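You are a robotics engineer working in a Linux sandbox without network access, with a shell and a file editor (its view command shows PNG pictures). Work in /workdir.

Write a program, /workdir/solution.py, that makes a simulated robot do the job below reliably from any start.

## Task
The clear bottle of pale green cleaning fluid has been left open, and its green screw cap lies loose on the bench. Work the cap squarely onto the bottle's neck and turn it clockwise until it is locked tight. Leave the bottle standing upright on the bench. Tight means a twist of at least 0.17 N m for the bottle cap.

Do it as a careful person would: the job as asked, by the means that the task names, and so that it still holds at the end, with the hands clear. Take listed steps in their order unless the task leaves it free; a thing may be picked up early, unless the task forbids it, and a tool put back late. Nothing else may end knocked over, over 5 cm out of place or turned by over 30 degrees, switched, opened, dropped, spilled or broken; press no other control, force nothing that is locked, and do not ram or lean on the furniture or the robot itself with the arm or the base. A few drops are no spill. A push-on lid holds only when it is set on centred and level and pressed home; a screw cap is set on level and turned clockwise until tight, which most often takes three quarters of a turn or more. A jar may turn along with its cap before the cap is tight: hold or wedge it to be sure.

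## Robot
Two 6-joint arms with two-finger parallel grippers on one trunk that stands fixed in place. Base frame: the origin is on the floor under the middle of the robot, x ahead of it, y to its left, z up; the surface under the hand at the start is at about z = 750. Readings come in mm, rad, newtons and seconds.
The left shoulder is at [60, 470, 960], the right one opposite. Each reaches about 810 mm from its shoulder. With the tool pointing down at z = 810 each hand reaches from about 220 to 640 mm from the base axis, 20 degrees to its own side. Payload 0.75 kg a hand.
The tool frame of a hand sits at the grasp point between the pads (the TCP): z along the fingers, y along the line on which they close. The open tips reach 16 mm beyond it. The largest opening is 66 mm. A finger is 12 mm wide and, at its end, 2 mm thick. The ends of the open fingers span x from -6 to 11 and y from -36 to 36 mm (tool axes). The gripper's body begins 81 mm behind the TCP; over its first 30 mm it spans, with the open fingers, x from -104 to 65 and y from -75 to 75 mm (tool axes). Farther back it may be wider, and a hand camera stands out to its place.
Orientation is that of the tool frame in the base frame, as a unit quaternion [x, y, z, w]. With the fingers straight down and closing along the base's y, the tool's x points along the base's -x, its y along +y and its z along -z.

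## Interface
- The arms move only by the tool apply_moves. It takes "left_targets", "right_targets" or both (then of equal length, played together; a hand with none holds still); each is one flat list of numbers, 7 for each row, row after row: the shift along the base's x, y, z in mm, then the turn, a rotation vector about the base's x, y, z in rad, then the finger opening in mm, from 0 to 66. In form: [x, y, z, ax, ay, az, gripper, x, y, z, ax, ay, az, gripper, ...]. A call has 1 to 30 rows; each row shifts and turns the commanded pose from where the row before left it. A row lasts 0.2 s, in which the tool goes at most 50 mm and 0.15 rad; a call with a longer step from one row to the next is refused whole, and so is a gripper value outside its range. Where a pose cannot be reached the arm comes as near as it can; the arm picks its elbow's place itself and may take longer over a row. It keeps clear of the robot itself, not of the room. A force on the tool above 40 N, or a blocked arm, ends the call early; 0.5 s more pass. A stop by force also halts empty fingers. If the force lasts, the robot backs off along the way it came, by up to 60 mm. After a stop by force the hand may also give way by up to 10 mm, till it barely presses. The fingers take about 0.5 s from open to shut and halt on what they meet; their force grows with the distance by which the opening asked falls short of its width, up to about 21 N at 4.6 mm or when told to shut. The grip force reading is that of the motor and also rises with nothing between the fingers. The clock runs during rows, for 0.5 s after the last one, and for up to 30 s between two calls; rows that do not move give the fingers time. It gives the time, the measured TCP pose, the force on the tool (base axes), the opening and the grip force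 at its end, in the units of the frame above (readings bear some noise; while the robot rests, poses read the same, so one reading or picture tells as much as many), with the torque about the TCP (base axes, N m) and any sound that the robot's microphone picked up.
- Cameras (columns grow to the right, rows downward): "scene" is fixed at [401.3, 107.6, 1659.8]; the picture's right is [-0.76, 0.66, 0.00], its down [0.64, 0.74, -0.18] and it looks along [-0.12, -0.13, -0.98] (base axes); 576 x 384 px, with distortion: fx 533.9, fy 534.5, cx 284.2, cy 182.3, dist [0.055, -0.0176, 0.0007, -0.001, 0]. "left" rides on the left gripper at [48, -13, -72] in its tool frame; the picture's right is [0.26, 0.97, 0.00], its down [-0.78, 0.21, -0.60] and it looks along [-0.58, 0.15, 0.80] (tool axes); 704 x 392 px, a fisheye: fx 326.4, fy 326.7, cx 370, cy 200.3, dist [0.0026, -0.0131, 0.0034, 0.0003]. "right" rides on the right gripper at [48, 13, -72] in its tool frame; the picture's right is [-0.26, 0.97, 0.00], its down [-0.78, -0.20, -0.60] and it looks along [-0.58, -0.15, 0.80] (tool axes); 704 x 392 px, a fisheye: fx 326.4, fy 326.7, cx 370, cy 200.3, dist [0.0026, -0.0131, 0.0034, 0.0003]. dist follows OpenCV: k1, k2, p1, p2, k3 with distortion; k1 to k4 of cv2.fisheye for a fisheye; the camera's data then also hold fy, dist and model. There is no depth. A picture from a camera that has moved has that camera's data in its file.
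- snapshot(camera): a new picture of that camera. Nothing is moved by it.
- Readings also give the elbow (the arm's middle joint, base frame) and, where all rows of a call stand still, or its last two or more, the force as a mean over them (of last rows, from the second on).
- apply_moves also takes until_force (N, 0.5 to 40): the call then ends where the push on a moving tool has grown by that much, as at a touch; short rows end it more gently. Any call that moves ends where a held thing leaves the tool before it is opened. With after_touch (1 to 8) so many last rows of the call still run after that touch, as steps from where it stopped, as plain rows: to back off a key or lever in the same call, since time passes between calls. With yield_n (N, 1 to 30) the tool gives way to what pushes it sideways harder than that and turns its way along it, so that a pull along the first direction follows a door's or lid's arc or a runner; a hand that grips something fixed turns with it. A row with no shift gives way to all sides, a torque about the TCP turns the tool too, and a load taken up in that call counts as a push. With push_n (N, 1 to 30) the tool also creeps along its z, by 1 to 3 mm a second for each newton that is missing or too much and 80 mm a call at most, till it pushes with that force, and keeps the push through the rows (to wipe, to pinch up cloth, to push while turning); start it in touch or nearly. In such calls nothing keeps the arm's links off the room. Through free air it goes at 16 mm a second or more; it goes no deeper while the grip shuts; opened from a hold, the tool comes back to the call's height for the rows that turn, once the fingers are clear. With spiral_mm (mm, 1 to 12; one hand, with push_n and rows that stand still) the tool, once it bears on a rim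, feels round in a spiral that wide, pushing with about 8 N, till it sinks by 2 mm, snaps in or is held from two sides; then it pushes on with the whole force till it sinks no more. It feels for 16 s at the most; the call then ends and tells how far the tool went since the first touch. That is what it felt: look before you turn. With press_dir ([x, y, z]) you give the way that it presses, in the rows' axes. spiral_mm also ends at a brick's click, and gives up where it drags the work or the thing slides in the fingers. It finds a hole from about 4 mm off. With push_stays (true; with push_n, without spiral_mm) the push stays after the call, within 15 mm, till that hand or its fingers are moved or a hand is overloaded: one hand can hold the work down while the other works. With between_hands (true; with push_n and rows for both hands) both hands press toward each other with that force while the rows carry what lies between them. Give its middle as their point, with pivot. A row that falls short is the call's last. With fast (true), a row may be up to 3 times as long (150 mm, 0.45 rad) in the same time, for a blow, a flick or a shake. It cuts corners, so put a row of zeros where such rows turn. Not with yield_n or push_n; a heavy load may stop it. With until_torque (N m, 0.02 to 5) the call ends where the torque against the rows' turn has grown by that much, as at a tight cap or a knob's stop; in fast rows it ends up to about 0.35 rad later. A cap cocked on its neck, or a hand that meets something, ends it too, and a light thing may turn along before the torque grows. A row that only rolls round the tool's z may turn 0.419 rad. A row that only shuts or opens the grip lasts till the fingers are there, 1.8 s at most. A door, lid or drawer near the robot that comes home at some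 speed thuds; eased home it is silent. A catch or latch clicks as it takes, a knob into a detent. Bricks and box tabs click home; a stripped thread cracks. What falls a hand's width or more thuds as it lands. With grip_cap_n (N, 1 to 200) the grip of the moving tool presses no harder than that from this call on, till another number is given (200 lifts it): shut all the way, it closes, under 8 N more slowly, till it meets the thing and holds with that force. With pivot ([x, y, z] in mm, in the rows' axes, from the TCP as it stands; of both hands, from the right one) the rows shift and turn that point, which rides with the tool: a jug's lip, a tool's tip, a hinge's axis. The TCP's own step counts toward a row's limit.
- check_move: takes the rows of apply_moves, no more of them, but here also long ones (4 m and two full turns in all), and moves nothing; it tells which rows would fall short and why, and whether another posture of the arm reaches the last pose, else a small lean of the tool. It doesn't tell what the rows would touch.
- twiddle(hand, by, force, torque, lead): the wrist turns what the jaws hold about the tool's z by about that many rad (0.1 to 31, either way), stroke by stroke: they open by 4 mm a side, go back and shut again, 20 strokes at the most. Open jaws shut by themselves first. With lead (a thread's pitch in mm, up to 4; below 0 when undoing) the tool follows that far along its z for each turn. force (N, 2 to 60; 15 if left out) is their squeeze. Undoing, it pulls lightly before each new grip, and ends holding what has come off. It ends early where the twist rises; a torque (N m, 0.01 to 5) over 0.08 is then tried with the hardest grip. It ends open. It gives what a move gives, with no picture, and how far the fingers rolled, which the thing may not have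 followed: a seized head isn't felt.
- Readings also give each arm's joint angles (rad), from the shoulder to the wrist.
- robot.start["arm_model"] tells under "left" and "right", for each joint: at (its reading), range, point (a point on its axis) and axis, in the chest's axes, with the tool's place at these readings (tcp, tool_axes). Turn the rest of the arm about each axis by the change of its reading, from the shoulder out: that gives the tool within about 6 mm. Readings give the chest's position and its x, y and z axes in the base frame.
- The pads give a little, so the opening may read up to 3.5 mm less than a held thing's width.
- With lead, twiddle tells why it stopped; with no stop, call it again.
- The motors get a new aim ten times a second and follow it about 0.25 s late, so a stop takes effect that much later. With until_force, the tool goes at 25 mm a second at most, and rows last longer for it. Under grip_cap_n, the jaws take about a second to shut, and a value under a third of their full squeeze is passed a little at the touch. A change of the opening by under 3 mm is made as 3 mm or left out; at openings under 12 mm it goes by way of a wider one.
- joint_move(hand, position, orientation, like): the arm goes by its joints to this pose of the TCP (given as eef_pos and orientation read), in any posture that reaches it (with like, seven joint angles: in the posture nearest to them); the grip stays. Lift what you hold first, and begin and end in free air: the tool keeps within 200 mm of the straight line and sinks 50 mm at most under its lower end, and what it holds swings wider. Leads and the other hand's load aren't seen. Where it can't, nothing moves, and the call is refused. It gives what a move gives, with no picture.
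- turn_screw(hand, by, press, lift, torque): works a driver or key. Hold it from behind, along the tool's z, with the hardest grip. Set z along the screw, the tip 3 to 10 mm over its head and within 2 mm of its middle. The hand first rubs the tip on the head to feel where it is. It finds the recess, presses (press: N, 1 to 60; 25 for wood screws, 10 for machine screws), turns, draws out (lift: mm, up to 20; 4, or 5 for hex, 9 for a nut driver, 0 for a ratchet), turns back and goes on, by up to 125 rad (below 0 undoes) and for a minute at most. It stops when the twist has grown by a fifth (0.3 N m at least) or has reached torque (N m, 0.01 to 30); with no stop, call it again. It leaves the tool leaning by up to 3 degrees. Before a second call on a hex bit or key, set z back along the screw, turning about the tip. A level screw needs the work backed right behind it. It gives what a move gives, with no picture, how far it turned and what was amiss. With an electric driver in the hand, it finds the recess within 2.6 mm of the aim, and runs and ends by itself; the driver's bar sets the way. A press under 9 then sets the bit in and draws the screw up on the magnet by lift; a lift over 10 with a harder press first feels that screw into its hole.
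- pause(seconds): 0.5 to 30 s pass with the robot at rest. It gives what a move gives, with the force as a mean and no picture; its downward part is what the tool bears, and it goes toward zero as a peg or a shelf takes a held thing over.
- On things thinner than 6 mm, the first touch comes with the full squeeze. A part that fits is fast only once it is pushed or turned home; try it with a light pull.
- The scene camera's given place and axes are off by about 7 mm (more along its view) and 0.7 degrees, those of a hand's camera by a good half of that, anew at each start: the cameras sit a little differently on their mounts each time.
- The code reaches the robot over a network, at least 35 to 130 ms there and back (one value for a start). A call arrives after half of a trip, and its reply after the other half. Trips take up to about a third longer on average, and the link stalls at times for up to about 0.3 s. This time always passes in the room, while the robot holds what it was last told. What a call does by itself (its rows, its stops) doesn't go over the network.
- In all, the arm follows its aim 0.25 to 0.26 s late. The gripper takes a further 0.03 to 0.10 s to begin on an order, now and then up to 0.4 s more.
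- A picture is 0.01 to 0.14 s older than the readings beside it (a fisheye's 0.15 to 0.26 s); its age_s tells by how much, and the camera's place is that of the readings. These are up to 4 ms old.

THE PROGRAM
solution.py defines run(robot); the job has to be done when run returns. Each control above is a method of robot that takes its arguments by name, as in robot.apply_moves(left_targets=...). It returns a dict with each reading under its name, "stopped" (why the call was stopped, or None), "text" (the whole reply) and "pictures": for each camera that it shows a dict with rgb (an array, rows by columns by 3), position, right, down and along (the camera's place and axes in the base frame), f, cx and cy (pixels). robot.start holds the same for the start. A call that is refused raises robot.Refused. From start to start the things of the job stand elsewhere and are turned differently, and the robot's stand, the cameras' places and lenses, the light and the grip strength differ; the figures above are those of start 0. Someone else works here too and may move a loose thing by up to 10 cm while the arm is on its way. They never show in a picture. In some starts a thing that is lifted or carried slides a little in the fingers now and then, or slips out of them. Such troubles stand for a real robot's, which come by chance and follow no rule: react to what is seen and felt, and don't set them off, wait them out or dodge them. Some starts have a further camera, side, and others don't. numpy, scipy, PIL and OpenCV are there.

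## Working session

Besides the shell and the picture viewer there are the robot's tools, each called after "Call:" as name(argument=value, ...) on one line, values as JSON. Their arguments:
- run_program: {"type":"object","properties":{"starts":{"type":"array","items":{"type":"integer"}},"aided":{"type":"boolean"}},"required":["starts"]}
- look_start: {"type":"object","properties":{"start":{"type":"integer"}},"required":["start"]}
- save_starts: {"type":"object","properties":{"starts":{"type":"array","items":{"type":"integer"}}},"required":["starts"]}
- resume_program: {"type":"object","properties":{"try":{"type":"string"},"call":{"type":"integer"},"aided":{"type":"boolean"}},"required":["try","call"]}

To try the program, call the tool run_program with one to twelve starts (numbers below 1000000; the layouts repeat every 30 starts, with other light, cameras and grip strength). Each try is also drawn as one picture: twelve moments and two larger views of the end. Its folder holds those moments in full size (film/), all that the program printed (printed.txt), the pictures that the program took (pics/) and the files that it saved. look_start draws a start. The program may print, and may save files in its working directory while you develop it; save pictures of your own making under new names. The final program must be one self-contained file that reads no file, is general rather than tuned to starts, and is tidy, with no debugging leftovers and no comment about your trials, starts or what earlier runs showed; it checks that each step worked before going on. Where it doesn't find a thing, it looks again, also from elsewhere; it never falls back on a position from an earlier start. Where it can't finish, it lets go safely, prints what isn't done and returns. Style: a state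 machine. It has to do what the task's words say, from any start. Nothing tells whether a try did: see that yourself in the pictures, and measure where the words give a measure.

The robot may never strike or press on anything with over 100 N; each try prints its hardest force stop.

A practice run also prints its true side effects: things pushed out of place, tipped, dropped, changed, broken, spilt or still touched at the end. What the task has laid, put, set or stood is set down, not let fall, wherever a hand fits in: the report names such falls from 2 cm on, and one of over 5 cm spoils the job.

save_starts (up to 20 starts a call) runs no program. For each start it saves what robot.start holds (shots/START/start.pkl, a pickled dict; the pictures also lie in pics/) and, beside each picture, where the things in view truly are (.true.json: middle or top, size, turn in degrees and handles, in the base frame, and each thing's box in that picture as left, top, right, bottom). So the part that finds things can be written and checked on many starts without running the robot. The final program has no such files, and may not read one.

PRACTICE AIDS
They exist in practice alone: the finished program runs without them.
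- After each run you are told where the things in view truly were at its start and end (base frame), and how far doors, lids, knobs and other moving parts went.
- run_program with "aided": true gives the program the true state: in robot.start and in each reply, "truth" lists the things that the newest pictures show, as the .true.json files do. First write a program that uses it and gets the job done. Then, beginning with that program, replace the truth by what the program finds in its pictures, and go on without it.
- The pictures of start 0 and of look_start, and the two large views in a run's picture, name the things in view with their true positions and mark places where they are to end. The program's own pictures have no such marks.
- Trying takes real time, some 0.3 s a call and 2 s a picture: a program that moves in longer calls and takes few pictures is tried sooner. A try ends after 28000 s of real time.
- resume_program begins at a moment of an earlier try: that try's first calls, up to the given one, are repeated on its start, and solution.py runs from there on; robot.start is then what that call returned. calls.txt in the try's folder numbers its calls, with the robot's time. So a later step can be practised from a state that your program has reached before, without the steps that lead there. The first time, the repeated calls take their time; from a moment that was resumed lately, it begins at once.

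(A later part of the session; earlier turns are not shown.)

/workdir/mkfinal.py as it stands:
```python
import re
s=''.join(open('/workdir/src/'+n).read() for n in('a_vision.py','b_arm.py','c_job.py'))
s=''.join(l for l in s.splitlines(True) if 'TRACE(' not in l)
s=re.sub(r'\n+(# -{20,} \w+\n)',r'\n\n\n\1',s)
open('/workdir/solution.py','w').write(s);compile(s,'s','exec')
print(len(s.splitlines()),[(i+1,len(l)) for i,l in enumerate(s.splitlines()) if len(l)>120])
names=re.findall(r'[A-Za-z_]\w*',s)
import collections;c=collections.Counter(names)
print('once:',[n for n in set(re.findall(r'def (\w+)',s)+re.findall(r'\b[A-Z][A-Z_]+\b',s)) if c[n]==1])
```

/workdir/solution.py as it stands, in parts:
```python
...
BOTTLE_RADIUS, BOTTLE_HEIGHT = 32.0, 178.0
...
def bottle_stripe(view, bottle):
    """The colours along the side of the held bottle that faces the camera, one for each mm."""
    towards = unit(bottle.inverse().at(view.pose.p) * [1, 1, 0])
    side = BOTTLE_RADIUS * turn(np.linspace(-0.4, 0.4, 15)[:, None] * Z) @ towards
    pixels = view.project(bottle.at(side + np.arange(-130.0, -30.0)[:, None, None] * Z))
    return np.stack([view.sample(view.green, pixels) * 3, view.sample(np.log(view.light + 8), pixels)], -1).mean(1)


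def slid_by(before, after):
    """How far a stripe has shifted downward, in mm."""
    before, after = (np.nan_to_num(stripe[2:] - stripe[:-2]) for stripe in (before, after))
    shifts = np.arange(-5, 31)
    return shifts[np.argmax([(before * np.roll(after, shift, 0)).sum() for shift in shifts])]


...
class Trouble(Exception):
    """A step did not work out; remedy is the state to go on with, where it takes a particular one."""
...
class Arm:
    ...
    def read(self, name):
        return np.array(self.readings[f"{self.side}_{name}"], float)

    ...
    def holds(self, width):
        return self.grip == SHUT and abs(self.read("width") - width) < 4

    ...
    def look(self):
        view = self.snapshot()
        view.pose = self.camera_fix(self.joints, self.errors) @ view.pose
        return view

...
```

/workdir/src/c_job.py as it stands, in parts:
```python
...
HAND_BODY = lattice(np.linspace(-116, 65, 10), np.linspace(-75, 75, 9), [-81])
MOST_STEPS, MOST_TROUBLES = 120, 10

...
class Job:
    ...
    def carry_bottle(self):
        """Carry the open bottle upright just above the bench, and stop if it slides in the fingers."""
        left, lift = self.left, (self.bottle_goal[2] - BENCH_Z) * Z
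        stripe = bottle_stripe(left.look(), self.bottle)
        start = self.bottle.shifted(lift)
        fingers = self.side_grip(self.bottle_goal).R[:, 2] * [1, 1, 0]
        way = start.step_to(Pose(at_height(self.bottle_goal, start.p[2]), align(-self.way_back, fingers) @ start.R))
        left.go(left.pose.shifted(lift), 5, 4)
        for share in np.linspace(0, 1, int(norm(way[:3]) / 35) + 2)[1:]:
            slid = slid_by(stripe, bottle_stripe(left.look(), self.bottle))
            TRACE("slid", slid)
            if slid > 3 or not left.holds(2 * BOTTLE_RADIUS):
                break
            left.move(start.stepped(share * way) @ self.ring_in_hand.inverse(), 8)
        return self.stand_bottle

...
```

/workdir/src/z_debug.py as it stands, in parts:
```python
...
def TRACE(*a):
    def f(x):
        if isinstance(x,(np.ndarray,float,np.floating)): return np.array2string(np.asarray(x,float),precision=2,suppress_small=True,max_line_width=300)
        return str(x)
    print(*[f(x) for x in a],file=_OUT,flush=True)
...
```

Call:
run_program(starts=[210,211,212,213,214,215,216,217,218,219,220,221])

```text
start 210: the program ran to its end; ended at 310 s after 196 calls; force stops 0; side effects: none; picture: runs/029_start210/film.png
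truly, at the start (base frame, mm): cleaning fluid bottle middle [468.0, 93.0, 839.0], turned -59.0 degrees; bottle cap middle [420.0, -50.0, 758.0], turned -90.0 degrees; fan rotor middle [547.0, 410.0, 1156.0], turned to -0.2 degrees (shut 0.0, open 360.0); tilting fan head middle [547.0, 439.0, 1157.0], turned to -0.0 degrees (shut 0.0, open 30.0); speaker module middle [642.0, -77.0, 789.0], turned -88.0 degrees; fan dial middle [516.0, 481.0, 951.0], turned to 0.0 degrees (shut 0.0, open 120.0); opened phone middle [692.0, -56.0, 789.0], turned -88.0 degrees; logic board middle [702.0, -64.0, 788.0], turned -88.0 degrees; speaker module middle [649.0, 206.0, 800.0], turned -85.0 degrees
truly, at the end (base frame, mm): cleaning fluid bottle middle [375.0, -76.0, 839.0], turned -58.0 degrees; bottle cap middle [375.0, -76.0, 923.0], turned 22.0 degrees; speaker module middle [642.0, -77.0, 789.0], turned -88.0 degrees; speaker module middle [649.0, 206.0, 800.0], turned -85.0 degrees; opened phone middle [692.0, -56.0, 789.0], turned -88.0 degrees; logic board middle [702.0, -64.0, 788.0], turned -88.0 degrees; opened phone middle [697.0, 230.0, 800.0], turned -85.0 degrees; logic board middle [707.0, 223.0, 799.0], turned -85.0 degrees; tweezer arm middle [709.0, -186.0, 792.0], turned to 3.2 degrees (shut 0.0, open 3.0); curved tweezers middle [719.0, -189.0, 787.0], turned -5.0 degrees; opened phone middle [709.0, 228.0, 793.0], turned -81.0 degrees; mobile phone middle [710.0, 224.0, 786.0], turned -88.0 degrees
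truly, parts that move: fan rotor turns from 0 (shut) to 360 (open) degrees: -0.2 at the start, -0.2 to -0.2 on the way, -0.2 at the end; tilting fan head turns from 0 (shut) to 30 (open) degrees: -0 at the start, -0 to -0 on the way, -0 at the end; fan dial turns from 0 (shut) to 120 (open) degrees: 0 at the start, 0 to 0 on the way, 0 at the end; tweezer arm turns from 0 (shut) to 3 (open) degrees: 3.2 at the start, 3.2 to 3.2 on the way, 3.2 at the end; cross screwdriver swivel turns from 0 (shut) to 360 (open) degrees: -1.6 at the start, -1.6 to -1.6 on the way, -1.6 at the end; lamp switch turns from -12 (shut) to 12 (open) degrees: 12 at the start, 12 to 12 on the way, 12 at the end; left folding leg turns from 0 (shut) to 102 (open) degrees: 0.1 at the start, 0.1 to 0.1 on the way, 0.1 at the end; right folding leg turns from 0 (shut) to 102 (open) degrees: 0.1 at the start, 0.1 to 0.1 on the way, 0.1 at the end
Done: the cap is tight after 286 degrees, at 0.49 N m.

start 211: the program ran to its end; ended at 298 s after 187 calls; force stops 0; side effects: none; picture: runs/029_start211/film.png
truly, at the start (base frame, mm): cleaning fluid bottle middle [480.0, 152.0, 839.0], turned 112.0 degrees; bottle cap middle [420.0, 0.0, 758.0], turned -90.0 degrees; fan rotor middle [547.0, 459.0, 1156.0], turned to -0.2 degrees (shut 0.0, open 360.0); tilting fan head middle [547.0, 489.0, 1157.0], turned to -0.0 degrees (shut 0.0, open 30.0); speaker module middle [642.0, -27.0, 789.0], turned -88.0 degrees; fan dial middle [516.0, 531.0, 951.0], turned to 0.0 degrees (shut 0.0, open 120.0); opened phone middle [692.0, -6.0, 789.0], turned -88.0 degrees; logic board middle [702.0, -14.0, 788.0], turned -88.0 degrees; tweezer arm middle [709.0, -136.0,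 792.0], turned to 3.2 degrees (shut 0.0, open 3.0); curved tweezers middle [719.0, -139.0, 787.0], turned -5.0 degrees
truly, at the end (base frame, mm): cleaning fluid bottle middle [381.0, -66.0, 839.0], turned 89.0 degrees; bottle cap middle [381.0, -66.0, 923.0], turned -5.0 degrees; speaker module middle [642.0, -27.0, 789.0], turned -88.0 degrees; opened phone middle [692.0, -6.0, 789.0], turned -88.0 degrees; logic board middle [702.0, -14.0, 788.0], turned -88.0 degrees; curved tweezers middle [719.0, -139.0, 787.0], turned -5.0 degrees; tweezer arm middle [709.0, -136.0, 792.0], turned to 3.2 degrees (shut 0.0, open 3.0); rear camera middle [753.0, -24.0, 789.0], turned -88.0 degrees; repair mat middle [750.0, 0.0, 786.0], turned -88.0 degrees
truly, parts that move: fan rotor turns from 0 (shut) to 360 (open) degrees: -0.2 at the start, -0.2 to -0.2 on the way, -0.2 at the end; tilting fan head turns from 0 (shut) to 30 (open) degrees: -0 at the start, -0 to -0 on the way, -0 at the end; fan dial turns from 0 (shut) to 120 (open) degrees: 0 at the start, 0 to 0 on the way, 0 at the end; tweezer arm turns from 0 (shut) to 3 (open) degrees: 3.2 at the start, 3.2 to 3.2 on the way, 3.2 at the end; cross screwdriver swivel turns from 0 (shut) to 360 (open) degrees: -1.6 at the start, -1.6 to -1.6 on the way, -1.6 at the end; lamp switch turns from -12 (shut) to 12 (open) degrees: 12 at the start, 12 to 12 on the way, 12 at the end; left folding leg turns from 0 (shut) to 102 (open) degrees: 0.1 at the start, 0.1 to 0.1 on the way, 0.1 at the end; right folding leg turns from 0 (shut) to 102 (open) degrees: 0.1 at the start, 0.1 to 0.1 on the way, 0.1 at the end
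Done: the cap is tight after 285 degrees, at 0.26 N m.

start 212: the program ran to its end; ended at 292 s after 189 calls; force stops 0; side effects: none; picture: runs/029_start212/film.png
truly, at the start (base frame, mm): cleaning fluid bottle middle [354.0, 153.0, 839.0], turned -55.0 degrees; fan rotor middle [547.0, 409.0, 1156.0], turned to -0.2 degrees (shut 0.0, open 360.0); bottle cap middle [420.0, -50.0, 758.0], turned -90.0 degrees; tilting fan head middle [547.0, 439.0, 1157.0], turned to -0.0 degrees (shut 0.0, open 30.0); speaker module middle [642.0, -77.0, 789.0], turned -88.0 degrees; opened phone middle [692.0, -56.0, 789.0], turned -88.0 degrees; logic board middle [702.0, -64.0, 788.0], turned -88.0 degrees; table fan middle [551.0, 474.0, 935.0], turned -90.0 degrees
truly, at the end (base frame, mm): cleaning fluid bottle middle [387.0, -64.0, 839.0], turned -52.0 degrees; bottle cap middle [387.0, -64.0, 923.0], turned -3.0 degrees; speaker module middle [642.0, -77.0, 789.0], turned -88.0 degrees; speaker module middle [649.0, 206.0, 800.0], turned -85.0 degrees; opened phone middle [692.0, -56.0, 789.0], turned -88.0 degrees; logic board middle [702.0, -64.0, 788.0], turned -88.0 degrees; opened phone middle [697.0, 230.0, 800.0], turned -85.0 degrees; logic board middle [707.0, 222.0, 799.0], turned -85.0 degrees; opened phone middle [709.0, 227.0, 793.0], turned -82.0 degrees; mobile phone middle [710.0, 224.0, 786.0], turned -88.0 degrees; repair mat middle [750.0, -50.0, 786.0], turned -88.0 degrees; rear camera middle [753.0, -74.0, 789.0], turned -88.0 degrees; tweezer arm middle [709.0, -186.0, 792.0], turned to 3.2 degrees (shut 0.0, open 3.0); curved tweezers middle [718.0, -189.0, 787.0], turned -5.0 degrees
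truly, parts that move: fan rotor turns from 0 (shut) to 360 (open) degrees: -0.2 at the start, -0.2 to -0.2 on the way, -0.2 at the end; tilting fan head turns from 0 (shut) to 30 (open) degrees: -0 at the start, -0 to -0 on the way, -0 at the end; tweezer arm turns from 0 (shut) to 3 (open) degrees: 3.2 at the start, 3.2 to 3.2 on the way, 3.2 at the end; fan dial turns from 0 (shut) to 120 (open) degrees: 0 at the start, 0 to 0 on the way, 0 at the end; lamp switch turns from -12 (shut) to 12 (open) degrees: 12 at the start, 12 to 12 on the way, 12 at the end; left folding leg turns from 0 (shut) to 102 (open) degrees: 0.1 at the start, 0.1 to 0.1 on the way, 0.1 at the end; right folding leg turns from 0 (shut) to 102 (open) degrees: 0.1 at the start, 0.1 to 0.1 on the way, 0.1 at the end; flat screwdriver swivel turns from 0 (shut) to 360 (open) degrees: 0 at the start, 0 to 0 on the way, 0 at the end
Done: the cap is tight after 272 degrees, at 0.37 N m.

start 213: the program ran to its end; ended at 317 s after 194 calls; force stops 0; side effects: none; picture: runs/029_start213/film.png
truly, at the start (base frame, mm): cleaning fluid bottle middle [490.0, 107.0, 839.0], turned 65.0 degrees; fan rotor middle [547.0, 410.0, 1156.0], turned to -0.2 degrees (shut 0.0, open 360.0); tilting fan head middle [547.0, 439.0, 1157.0], turned to -0.0 degrees (shut 0.0, open 30.0); bottle cap middle [420.0, -50.0, 758.0], turned -90.0 degrees; fan dial middle [516.0, 481.0, 951.0], turned to 0.0 degrees (shut 0.0, open 120.0); table fan middle [551.0, 474.0, 935.0], turned -90.0 degrees; speaker module middle [649.0, 206.0, 800.0], turned -85.0 degrees; speaker module middle [642.0, -77.0, 789.0], turned -88.0 degrees; speaker module middle [662.0, 201.0, 793.0], turned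 -81.0 degrees; opened phone middle [697.0, 230.0, 800.0], turned -85.0 degrees; opened phone middle [692.0, -56.0, 789.0], turned -88.0 degrees; logic board middle [707.0, 223.0, 799.0], turned -85.0 degrees; opened phone middle [709.0, 228.0, 793.0], turned -81.0 degrees; logic board middle [702.0, -64.0, 788.0], turned -88.0 degrees; mobile phone middle [710.0, 224.0, 786.0], turned -88.0 degrees; logic board middle [720.0, 221.0, 792.0], turned -81.0 degrees
truly, at the end (base frame, mm): cleaning fluid bottle middle [365.0, -73.0, 839.0], turned 44.0 degrees; bottle cap middle [365.0, -73.0, 923.0], turned 84.0 degrees; speaker module middle [642.0, -77.0, 789.0], turned -88.0 degrees; opened phone middle [692.0, -56.0, 789.0], turned -88.0 degrees; logic board middle [702.0, -64.0, 788.0], turned -88.0 degrees; tweezer arm middle [709.0, -186.0, 792.0], turned to 3.2 degrees (shut 0.0, open 3.0); curved tweezers middle [719.0, -189.0, 787.0], turned -5.0 degrees; opened phone middle [697.0, 230.0, 800.0], turned -85.0 degrees; logic board middle [707.0, 223.0, 799.0], turned -85.0 degrees
truly, parts that move: fan rotor turns from 0 (shut) to 360 (open) degrees: -0.2 at the start, -0.2 to -0.2 on the way, -0.2 at the end; tilting fan head turns from 0 (shut) to 30 (open) degrees: -0 at the start, -0 to -0 on the way, -0 at the end; fan dial turns from 0 (shut) to 120 (open) degrees: 0 at the start, 0 to 0 on the way, 0 at the end; tweezer arm turns from 0 (shut) to 3 (open) degrees: 3.2 at the start, 3.2 to 3.2 on the way, 3.2 at the end; lamp switch turns from -12 (shut) to 12 (open) degrees: 12 at the start, 12 to 12 on the way, 12 at the end; left folding leg turns from 0 (shut) to 102 (open) degrees: 0.1 at the start, 0.1 to 0.1 on the way, 0.1 at the end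; right folding leg turns from 0 (shut) to 102 (open) degrees: 0.1 at the start, 0.1 to 0.1 on the way, 0.1 at the end; flat screwdriver swivel turns from 0 (shut) to 360 (open) degrees: 0 at the start, 0 to 0 on the way, 0 at the end
Done: the cap is tight after 279 degrees, at 0.42 N m.

start 214: the program ran to its end; ended at 330 s after 203 calls; force stops 0; side effects: none; picture: runs/029_start214/film.png
truly, at the start (base frame, mm): cleaning fluid bottle middle [468.0, 104.0, 839.0], turned 136.0 degrees; fan rotor middle [547.0, 410.0, 1156.0], turned to -0.2 degrees (shut 0.0, open 360.0); bottle cap middle [420.0, -50.0, 758.0], turned -90.0 degrees; tilting fan head middle [547.0, 439.0, 1157.0], turned to -0.0 degrees (shut 0.0, open 30.0); fan dial middle [516.0, 481.0, 951.0], turned to 0.0 degrees (shut 0.0, open 120.0); speaker module middle [642.0, -77.0, 789.0], turned -88.0 degrees; table fan middle [551.0, 474.0, 935.0], turned -90.0 degrees; speaker module middle [649.0, 206.0, 800.0], turned -85.0 degrees; opened phone middle [692.0, -56.0, 789.0], turned -88.0 degrees; logic board middle [702.0, -64.0, 788.0], turned -88.0 degrees; speaker module middle [662.0, 201.0, 793.0], turned -81.0 degrees; tweezer arm middle [709.0, -186.0, 792.0], turned to 3.2 degrees (shut 0.0, open 3.0); curved tweezers middle [719.0, -189.0, 787.0], turned -5.0 degrees
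truly, at the end (base frame, mm): cleaning fluid bottle middle [375.0, -80.0, 839.0], turned 134.0 degrees; bottle cap middle [375.0, -80.0, 923.0], turned 25.0 degrees; speaker module middle [642.0, -77.0, 789.0], turned -88.0 degrees; speaker module middle [649.0, 206.0, 800.0], turned -85.0 degrees; opened phone middle [692.0, -56.0, 789.0], turned -88.0 degrees; speaker module middle [662.0, 201.0, 793.0], turned -81.0 degrees; logic board middle [702.0, -64.0, 788.0], turned -88.0 degrees; tweezer arm middle [709.0, -186.0, 792.0], turned to 3.2 degrees (shut 0.0, open 3.0); opened phone middle [697.0, 230.0, 800.0], turned -85.0 degrees; curved tweezers middle [719.0, -189.0, 787.0], turned -5.0 degrees; logic board middle [707.0, 223.0, 799.0], turned -85.0 degrees; opened phone middle [709.0, 228.0, 793.0], turned -81.0 degrees; mobile phone middle [710.0, 224.0, 786.0], turned -88.0 degrees
truly, parts that move: fan rotor turns from 0 (shut) to 360 (open) degrees: -0.2 at the start, -0.2 to -0.2 on the way, -0.2 at the end; tilting fan head turns from 0 (shut) to 30 (open) degrees: -0 at the start, -0 to -0 on the way, -0 at the end; fan dial turns from 0 (shut) to 120 (open) degrees: 0 at the start, 0 to 0 on the way, 0 at the end; tweezer arm turns from 0 (shut) to 3 (open) degrees: 3.2 at the start, 3.2 to 3.2 on the way, 3.2 at the end; cross screwdriver swivel turns from 0 (shut) to 360 (open) degrees: -1.6 at the start, -1.6 to -1.6 on the way, -1.6 at the end; lamp switch turns from -12 (shut) to 12 (open) degrees: 12 at the start, 12 to 12 on the way, 12 at the end; left folding leg turns from 0 (shut) to 102 (open) degrees: 0.1 at the start, 0.1 to 0.1 on the way, 0.1 at the end; right folding leg turns from 0 (shut) to 102 (open) degrees: 0.1 at the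 start, 0.1 to 0.1 on the way, 0.1 at the end
Done: the cap is tight after 285 degrees, at 0.36 N m.

start 215: the program ran to its end; ended at 340 s after 223 calls; force stops 0; side effects: none; picture: runs/029_start215/film.png
truly, at the start (base frame, mm): cleaning fluid bottle middle [497.0, 123.0, 839.0], turned 133.0 degrees; bottle cap middle [470.0, 0.0, 758.0], turned -90.0 degrees; fan rotor middle [597.0, 459.0, 1156.0], turned to -0.2 degrees (shut 0.0, open 360.0); tilting fan head middle [597.0, 489.0, 1157.0], turned to -0.0 degrees (shut 0.0, open 30.0)
truly, at the end (base frame, mm): cleaning fluid bottle middle [382.0, -64.0, 839.0], turned 108.0 degrees; bottle cap middle [382.0, -64.0, 924.0], turned -8.0 degrees; speaker module middle [692.0, -27.0, 789.0], turned -88.0 degrees; opened phone middle [742.0, -6.0, 789.0], turned -88.0 degrees; logic board middle [752.0, -14.0, 788.0], turned -88.0 degrees
truly, parts that move: fan rotor turns from 0 (shut) to 360 (open) degrees: -0.2 at the start, -0.2 to -0.2 on the way, -0.2 at the end; tilting fan head turns from 0 (shut) to 30 (open) degrees: -0 at the start, -0 to -0 on the way, -0 at the end; tweezer arm turns from 0 (shut) to 3 (open) degrees: 3.2 at the start, 3.2 to 3.2 on the way, 3.2 at the end; fan dial turns from 0 (shut) to 120 (open) degrees: 0 at the start, 0 to 0 on the way, 0 at the end; lamp switch turns from -12 (shut) to 12 (open) degrees: 12 at the start, 12 to 12 on the way, 12 at the end; left folding leg turns from 0 (shut) to 102 (open) degrees: 0.1 at the start, 0.1 to 0.1 on the way, 0.1 at the end; right folding leg turns from 0 (shut) to 102 (open) degrees: 0.1 at the start, 0.1 to 0.1 on the way, 0.1 at the end
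Done: the cap is tight after 285 degrees, at 0.36 N m.

start 216: the program ran to its end; ended at 366 s after 233 calls; force stops 0; side effects: none; picture: runs/029_start216/film.png
truly, at the start (base frame, mm): cleaning fluid bottle middle [345.0, 71.0, 839.0], turned -27.0 degrees; bottle cap middle [420.0, -50.0, 758.0], turned -90.0 degrees; fan rotor middle [547.0, 410.0, 1156.0], turned to -0.2 degrees (shut 0.0, open 360.0); tilting fan head middle [547.0, 439.0, 1157.0], turned to -0.0 degrees (shut 0.0, open 30.0); fan dial middle [516.0, 481.0, 951.0], turned to 0.0 degrees (shut 0.0, open 120.0); speaker module middle [649.0, 206.0, 800.0], turned -85.0 degrees; opened phone middle [697.0, 230.0, 800.0], turned -85.0 degrees
truly, at the end (base frame, mm): cleaning fluid bottle middle [365.0, -72.0, 839.0], turned -38.0 degrees; bottle cap middle [365.0, -72.0, 923.0], turned -12.0 degrees; speaker module middle [642.0, -77.0, 789.0], turned -88.0 degrees; speaker module middle [649.0, 206.0, 800.0], turned -85.0 degrees; opened phone middle [692.0, -56.0, 789.0], turned -88.0 degrees; logic board middle [702.0, -64.0, 788.0], turned -88.0 degrees; opened phone middle [697.0, 230.0, 800.0], turned -85.0 degrees; tweezer arm middle [709.0, -186.0, 792.0], turned to 3.2 degrees (shut 0.0, open 3.0); logic board middle [707.0, 223.0, 799.0], turned -85.0 degrees
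truly, parts that move: fan rotor turns from 0 (shut) to 360 (open) degrees: -0.2 at the start, -0.2 to -0.2 on the way, -0.2 at the end; tilting fan head turns from 0 (shut) to 30 (open) degrees: -0 at the start, -0 to -0 on the way, -0 at the end; fan dial turns from 0 (shut) to 120 (open) degrees: 0 at the start, 0 to 0 on the way, 0 at the end; tweezer arm turns from 0 (shut) to 3 (open) degrees: 3.2 at the start, 3.2 to 3.2 on the way, 3.2 at the end; lamp switch turns from -12 (shut) to 12 (open) degrees: 12 at the start, 12 to 12 on the way, 12 at the end; left folding leg turns from 0 (shut) to 102 (open) degrees: 0.1 at the start, 0.1 to 0.1 on the way, 0.1 at the end; right folding leg turns from 0 (shut) to 102 (open) degrees: 0.1 at the start, 0.1 to 0.1 on the way, 0.1 at the end; flat screwdriver swivel turns from 0 (shut) to 360 (open) degrees: 0 at the start, 0 to 0 on the way, 0 at the end
Done: the cap is tight after 293 degrees, at 0.38 N m.

start 217: the program ran to its end; ended at 402 s after 264 calls; force stops 0; side effects: none; picture: runs/029_start217/film.png
truly, at the start (base frame, mm): cleaning fluid bottle middle [462.0, 208.0, 839.0], turned -75.0 degrees; fan rotor middle [597.0, 460.0, 1156.0], turned to -0.2 degrees (shut 0.0, open 360.0); tilting fan head middle [597.0, 489.0, 1157.0], turned to -0.0 degrees (shut 0.0, open 30.0); bottle cap middle [470.0, 0.0, 758.0], turned -90.0 degrees
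truly, at the end (base frame, mm): cleaning fluid bottle middle [392.0, -62.0, 839.0], turned -105.0 degrees; bottle cap middle [392.0, -62.0, 923.0], turned 13.0 degrees; speaker module middle [692.0, -27.0, 789.0], turned -88.0 degrees; opened phone middle [742.0, -6.0, 789.0], turned -88.0 degrees; speaker module middle [699.0, 256.0, 800.0], turned -85.0 degrees; logic board middle [752.0, -14.0, 788.0], turned -88.0 degrees; speaker module middle [712.0, 251.0, 793.0], turned -81.0 degrees
truly, parts that move: fan rotor turns from 0 (shut) to 360 (open) degrees: -0.2 at the start, -0.2 to -0.2 on the way, -0.2 at the end; tilting fan head turns from 0 (shut) to 30 (open) degrees: -0 at the start, -0 to -0 on the way, -0 at the end; tweezer arm turns from 0 (shut) to 3 (open) degrees: 3.2 at the start, 3.2 to 3.2 on the way, 3.2 at the end; fan dial turns from 0 (shut) to 120 (open) degrees: 0 at the start, 0 to 0 on the way, 0 at the end; lamp switch turns from -12 (shut) to 12 (open) degrees: 12 at the start, 12 to 12 on the way, 12 at the end; left folding leg turns from 0 (shut) to 102 (open) degrees: 0.1 at the start, 0.1 to 0.1 on the way, 0.1 at the end; right folding leg turns from 0 (shut) to 102 (open) degrees: 0.1 at the start, 0.1 to 0.1 on the way, 0.1 at the end
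seat_cap: the cap slides in the fingers
Done: the cap is tight after 274 degrees, at 0.48 N m.

start 218: the simulator could not run this start; take another

start 219: the program ran to its end; ended at 281 s after 181 calls; force stops 0; side effects: none; picture: runs/029_start219/film.png
truly, at the start (base frame, mm): cleaning fluid bottle middle [353.0, 139.0, 839.0], turned -170.0 degrees; fan rotor middle [547.0, 460.0, 1156.0], turned to -0.2 degrees (shut 0.0, open 360.0); tilting fan head middle [547.0, 489.0, 1157.0], turned to -0.0 degrees (shut 0.0, open 30.0); bottle cap middle [420.0, 0.0, 758.0], turned -90.0 degrees; speaker module middle [649.0, 256.0, 800.0], turned -85.0 degrees; table fan middle [551.0, 524.0, 935.0], turned -90.0 degrees; opened phone middle [697.0, 280.0, 800.0], turned -85.0 degrees; logic board middle [707.0, 273.0, 799.0], turned -85.0 degrees; opened phone middle [709.0, 278.0, 793.0], turned -81.0 degrees; mobile phone middle [710.0, 274.0, 786.0], turned -88.0 degrees; speaker module middle [642.0, -27.0, 789.0], turned -88.0 degrees; inline switch middle [716.0, 351.0, 761.0], turned -78.0 degrees; ribbed parts tray middle [726.0, 338.0, 752.0], turned -90.0 degrees; opened phone middle [692.0, -6.0, 789.0], turned -88.0 degrees; logic board middle [702.0, -14.0, 788.0], turned -88.0 degrees; speaker module middle [809.0, 244.0, 816.0], turned -89.0 degrees
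truly, at the end (base frame, mm): cleaning fluid bottle middle [379.0, -71.0, 839.0], turned -163.0 degrees; bottle cap middle [379.0, -71.0, 923.0], turned -33.0 degrees; speaker module middle [642.0, -27.0, 789.0], turned -88.0 degrees; opened phone middle [692.0, -6.0, 789.0], turned -88.0 degrees; logic board middle [702.0, -14.0, 788.0], turned -88.0 degrees; curved tweezers middle [719.0, -139.0, 787.0], turned -5.0 degrees; tweezer arm middle [709.0, -136.0, 792.0], turned to 3.2 degrees (shut 0.0, open 3.0); rear camera middle [753.0, -24.0, 789.0], turned -88.0 degrees; repair mat middle [750.0, 0.0, 786.0], turned -88.0 degrees
truly, parts that move: fan rotor turns from 0 (shut) to 360 (open) degrees: -0.2 at the start, -0.2 to -0.2 on the way, -0.2 at the end; tilting fan head turns from 0 (shut) to 30 (open) degrees: -0 at the start, -0 to -0 on the way, -0 at the end; tweezer arm turns from 0 (shut) to 3 (open) degrees: 3.2 at the start, 3.2 to 3.2 on the way, 3.2 at the end; fan dial turns from 0 (shut) to 120 (open) degrees: 0 at the start, 0 to 0 on the way, 0 at the end; lamp neck turns from -45 (shut) to 45 (open) degrees: 0 at the start, 0 to 0 on the way, 0 at the end; lamp switch turns from -12 (shut) to 12 (open) degrees: 12 at the start, 12 to 12 on the way, 12 at the end; left folding leg turns from 0 (shut) to 102 (open) degrees: 0.1 at the start, 0.1 to 0.1 on the way, 0.1 at the end; right folding leg turns from 0 (shut) to 102 (open) degrees: 0.1 at the start, 0.1 to 0.1 on the way, 0.1 at the end
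Done: the cap is tight after 294 degrees, at 0.44 N m.

start 220: the program ran to its end; ended at 282 s after 183 calls; force stops 0; side effects: none; picture: runs/029_start220/film.png
truly, at the start (base frame, mm): cleaning fluid bottle middle [435.0, 100.0, 839.0], turned -113.0 degrees; fan rotor middle [547.0, 360.0, 1156.0], turned to -0.2 degrees (shut 0.0, open 360.0); tilting fan head middle [547.0, 389.0, 1157.0], turned to -0.0 degrees (shut 0.0, open 30.0); bottle cap middle [420.0, -100.0, 758.0], turned -90.0 degrees; fan dial middle [516.0, 431.0, 951.0], turned to 0.0 degrees (shut 0.0, open 120.0); speaker module middle [649.0, 156.0, 800.0], turned -85.0 degrees; table fan middle [551.0, 424.0, 935.0], turned -90.0 degrees
truly, at the end (base frame, mm): cleaning fluid bottle middle [378.0, -71.0, 839.0], turned -129.0 degrees; bottle cap middle [378.0, -71.0, 923.0], turned -9.0 degrees; speaker module middle [649.0, 156.0, 800.0], turned -85.0 degrees; speaker module middle [642.0, -127.0, 789.0], turned -88.0 degrees; opened phone middle [692.0, -106.0, 789.0], turned -88.0 degrees; opened phone middle [697.0, 180.0, 800.0], turned -85.0 degrees; logic board middle [707.0, 173.0, 799.0], turned -85.0 degrees; logic board middle [702.0, -114.0, 788.0], turned -88.0 degrees; opened phone middle [709.0, 178.0, 793.0], turned -81.0 degrees; mobile phone middle [710.0, 174.0, 786.0], turned -88.0 degrees; tweezer arm middle [709.0, -236.0, 792.0], turned to 3.2 degrees (shut 0.0, open 3.0); curved tweezers middle [719.0, -239.0, 787.0], turned -5.0 degrees
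truly, parts that move: fan rotor turns from 0 (shut) to 360 (open) degrees: -0.2 at the start, -0.2 to -0.2 on the way, -0.2 at the end; tilting fan head turns from 0 (shut) to 30 (open) degrees: -0 at the start, -0 to -0 on the way, -0 at the end; fan dial turns from 0 (shut) to 120 (open) degrees: 0 at the start, 0 to 0 on the way, 0 at the end; tweezer arm turns from 0 (shut) to 3 (open) degrees: 3.2 at the start, 3.2 to 3.2 on the way, 3.2 at the end; lamp switch turns from -12 (shut) to 12 (open) degrees: 12 at the start, 12 to 12 on the way, 12 at the end; left folding leg turns from 0 (shut) to 102 (open) degrees: 0.1 at the start, 0.1 to 0.1 on the way, 0.1 at the end; right folding leg turns from 0 (shut) to 102 (open) degrees: 0.1 at the start, 0.1 to 0.1 on the way, 0.1 at the end
Done: the cap is tight after 291 degrees, at 0.41 N m.

start 221: the program ran to its end; ended at 325 s after 206 calls; force stops 0; side effects: none; picture: runs/029_start221/film.png
truly, at the start (base frame, mm): cleaning fluid bottle middle [418.0, 149.0, 839.0], turned -117.0 degrees; fan rotor middle [547.0, 459.0, 1156.0], turned to -0.2 degrees (shut 0.0, open 360.0); tilting fan head middle [547.0, 489.0, 1157.0], turned to -0.0 degrees (shut 0.0, open 30.0); fan dial middle [516.0, 531.0, 951.0], turned to 0.0 degrees (shut 0.0, open 120.0); bottle cap middle [420.0, 0.0, 758.0], turned -90.0 degrees; table fan middle [551.0, 524.0, 935.0], turned -90.0 degrees; speaker module middle [649.0, 256.0, 800.0], turned -85.0 degrees; opened phone middle [697.0, 280.0, 800.0], turned -85.0 degrees; logic board middle [707.0, 272.0, 799.0], turned -85.0 degrees
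truly, at the end (base frame, mm): cleaning fluid bottle middle [372.0, -76.0, 839.0], turned -135.0 degrees; bottle cap middle [372.0, -76.0, 923.0], turned -1.0 degrees; speaker module middle [642.0, -27.0, 789.0], turned -88.0 degrees; opened phone middle [692.0, -6.0, 789.0], turned -88.0 degrees; logic board middle [702.0, -14.0, 788.0], turned -88.0 degrees; curved tweezers middle [719.0, -139.0, 787.0], turned -5.0 degrees; tweezer arm middle [709.0, -136.0, 792.0], turned to 3.2 degrees (shut 0.0, open 3.0); rear camera middle [753.0, -24.0, 789.0], turned -88.0 degrees; repair mat middle [750.0, 0.0, 786.0], turned -88.0 degrees
truly, parts that move: fan rotor turns from 0 (shut) to 360 (open) degrees: -0.2 at the start, -0.2 to -0.2 on the way, -0.2 at the end; tilting fan head turns from 0 (shut) to 30 (open) degrees: -0 at the start, -0 to -0 on the way, -0 at the end; fan dial turns from 0 (shut) to 120 (open) degrees: 0 at the start, 0 to 0 on the way, 0 at the end; tweezer arm turns from 0 (shut) to 3 (open) degrees: 3.2 at the start, 3.2 to 3.2 on the way, 3.2 at the end; cross screwdriver swivel turns from 0 (shut) to 360 (open) degrees: -1.6 at the start, -1.6 to -1.6 on the way, -1.6 at the end; lamp switch turns from -12 (shut) to 12 (open) degrees: 12 at the start, 12 to 12 on the way, 12 at the end; left folding leg turns from 0 (shut) to 102 (open) degrees: 0.1 at the start, 0.1 to 0.1 on the way, 0.1 at the end; right folding leg turns from 0 (shut) to 102 (open) degrees: 0.1 at the start, 0.1 to 0.1 on the way, 0.1 at the end
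Done: the cap is tight after 271 degrees, at 0.38 N m.
```

View /workdir/runs/029_start215/film.png

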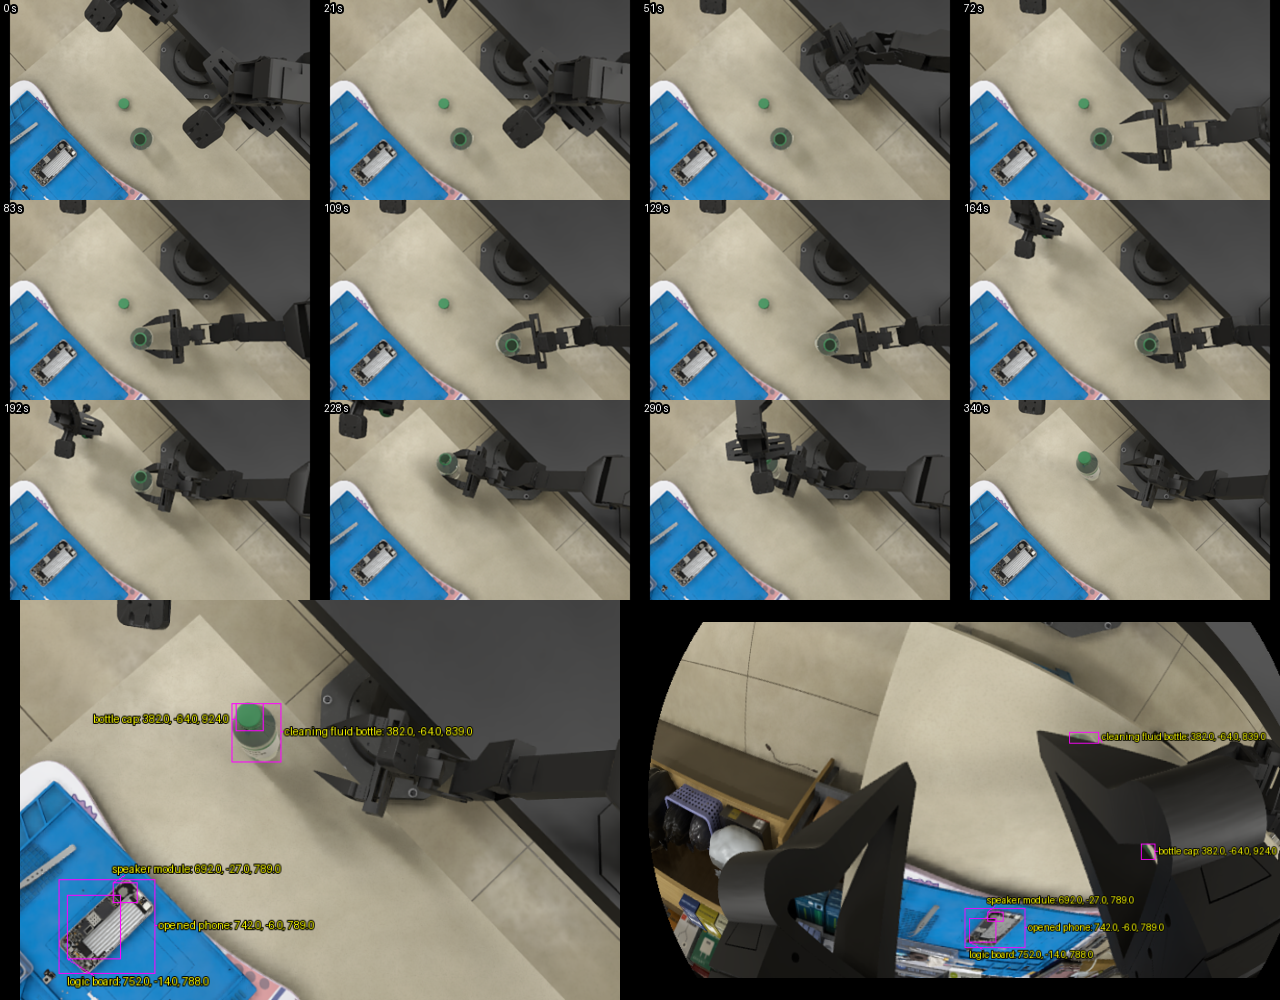

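View /workdir/runs/029_start211/film.png

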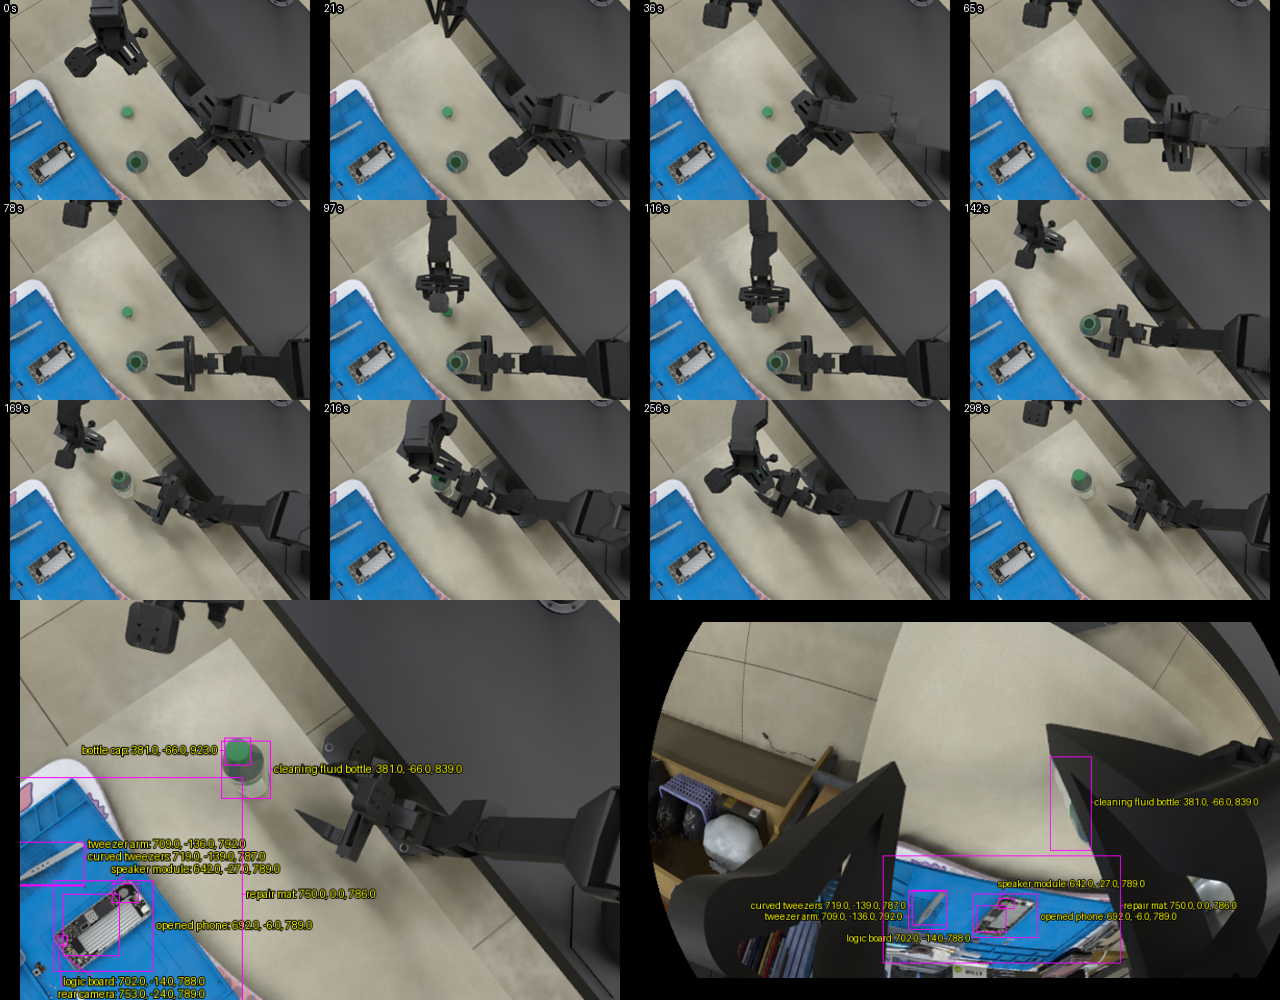

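```bash
cd /workdir && ls runs/029_start215 runs/029_start215/pics | head -30; tail -32 runs/029_start215/calls.txt | cut -c1-200
```

```text
runs/029_start215:
calls.txt
film
film.png
pics
printed.txt
solution.py

runs/029_start215/pics:
000_left.json
000_left.png
000_right.json
000_right.png
000_scene.json
000_scene.png
003_right.json
003_right.png
007_right.json
007_right.png
011_right.json
011_right.png
014_right.json
014_right.png
018_right.json
018_right.png
021_right.json
021_right.png
025_right.json
025_right.png
029_left.json
192 281.1 s apply_moves
193 282.9 s apply_moves
194 284.7 s apply_moves
195 286.4 s apply_moves
196 288.2 s apply_moves
197 290.0 s apply_moves
198 291.8 s apply_moves
199 293.6 s apply_moves
200 295.3 s apply_moves
201 297.1 s apply_moves
202 298.9 s apply_moves
203 300.6 s apply_moves
204 302.4 s apply_moves
205 304.2 s apply_moves
206 305.6 s apply_moves
207 306.9 s apply_moves
208 308.3 s apply_moves
209 309.7 s apply_moves
210 311.1 s apply_moves
211 312.6 s apply_moves
212 314.8 s apply_moves
213 316.2 s apply_moves
214 320.2 s apply_moves
215 321.2 s pause
216 321.3 s snapshot
217 323.1 s apply_moves
218 324.4 s apply_moves
219 327.2 s apply_moves
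220 333.2 s apply_moves
221 336.4 s apply_moves
222 337.8 s apply_moves
223 339.5 s apply_moves
```

```bash
cd /workdir && cp solution.py solution_029.py.bak && python3 - <<'E'
p='src/c_job.py';s=open(p).read()
a='''            slid = slid_by(stripe, bottle_stripe(left.look(), self.bottle))
            TRACE("slid", slid)
            if slid > 3 or not left.holds(2 * BOTTLE_RADIUS):
                break
'''
b='''            if slid_by(stripe, bottle_stripe(left.look(), self.bottle)) > 3 or not left.holds(2 * BOTTLE_RADIUS):
                raise Trouble("the bottle slides in the fingers")
'''
assert a in s;s=s.replace(a,b)
a='MOST_STEPS, MOST_TROUBLES = 120, 10';assert a in s
s=s.replace(a,'MOST_STEPS, MOST_TROUBLES = 120, 18')
open(p,'w').write(s)
E
python3 mkfinal.py; diff solution_029.py.bak solution.py; md5sum solution.py
```

```text
1040 []
once: ['__matmul__', 'RANSAC']
578c578
< MOST_STEPS, MOST_TROUBLES = 120, 10
---
> MOST_STEPS, MOST_TROUBLES = 120, 18
888,890c888,889
<             slid = slid_by(stripe, bottle_stripe(left.look(), self.bottle))
<             if slid > 3 or not left.holds(2 * BOTTLE_RADIUS):
<                 break
---
>             if slid_by(stripe, bottle_stripe(left.look(), self.bottle)) > 3 or not left.holds(2 * BOTTLE_RADIUS):
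>                 raise Trouble("the bottle slides in the fingers")
105856a0ebecc9a5555a7ff9c0bd3f3c  solution.py
```

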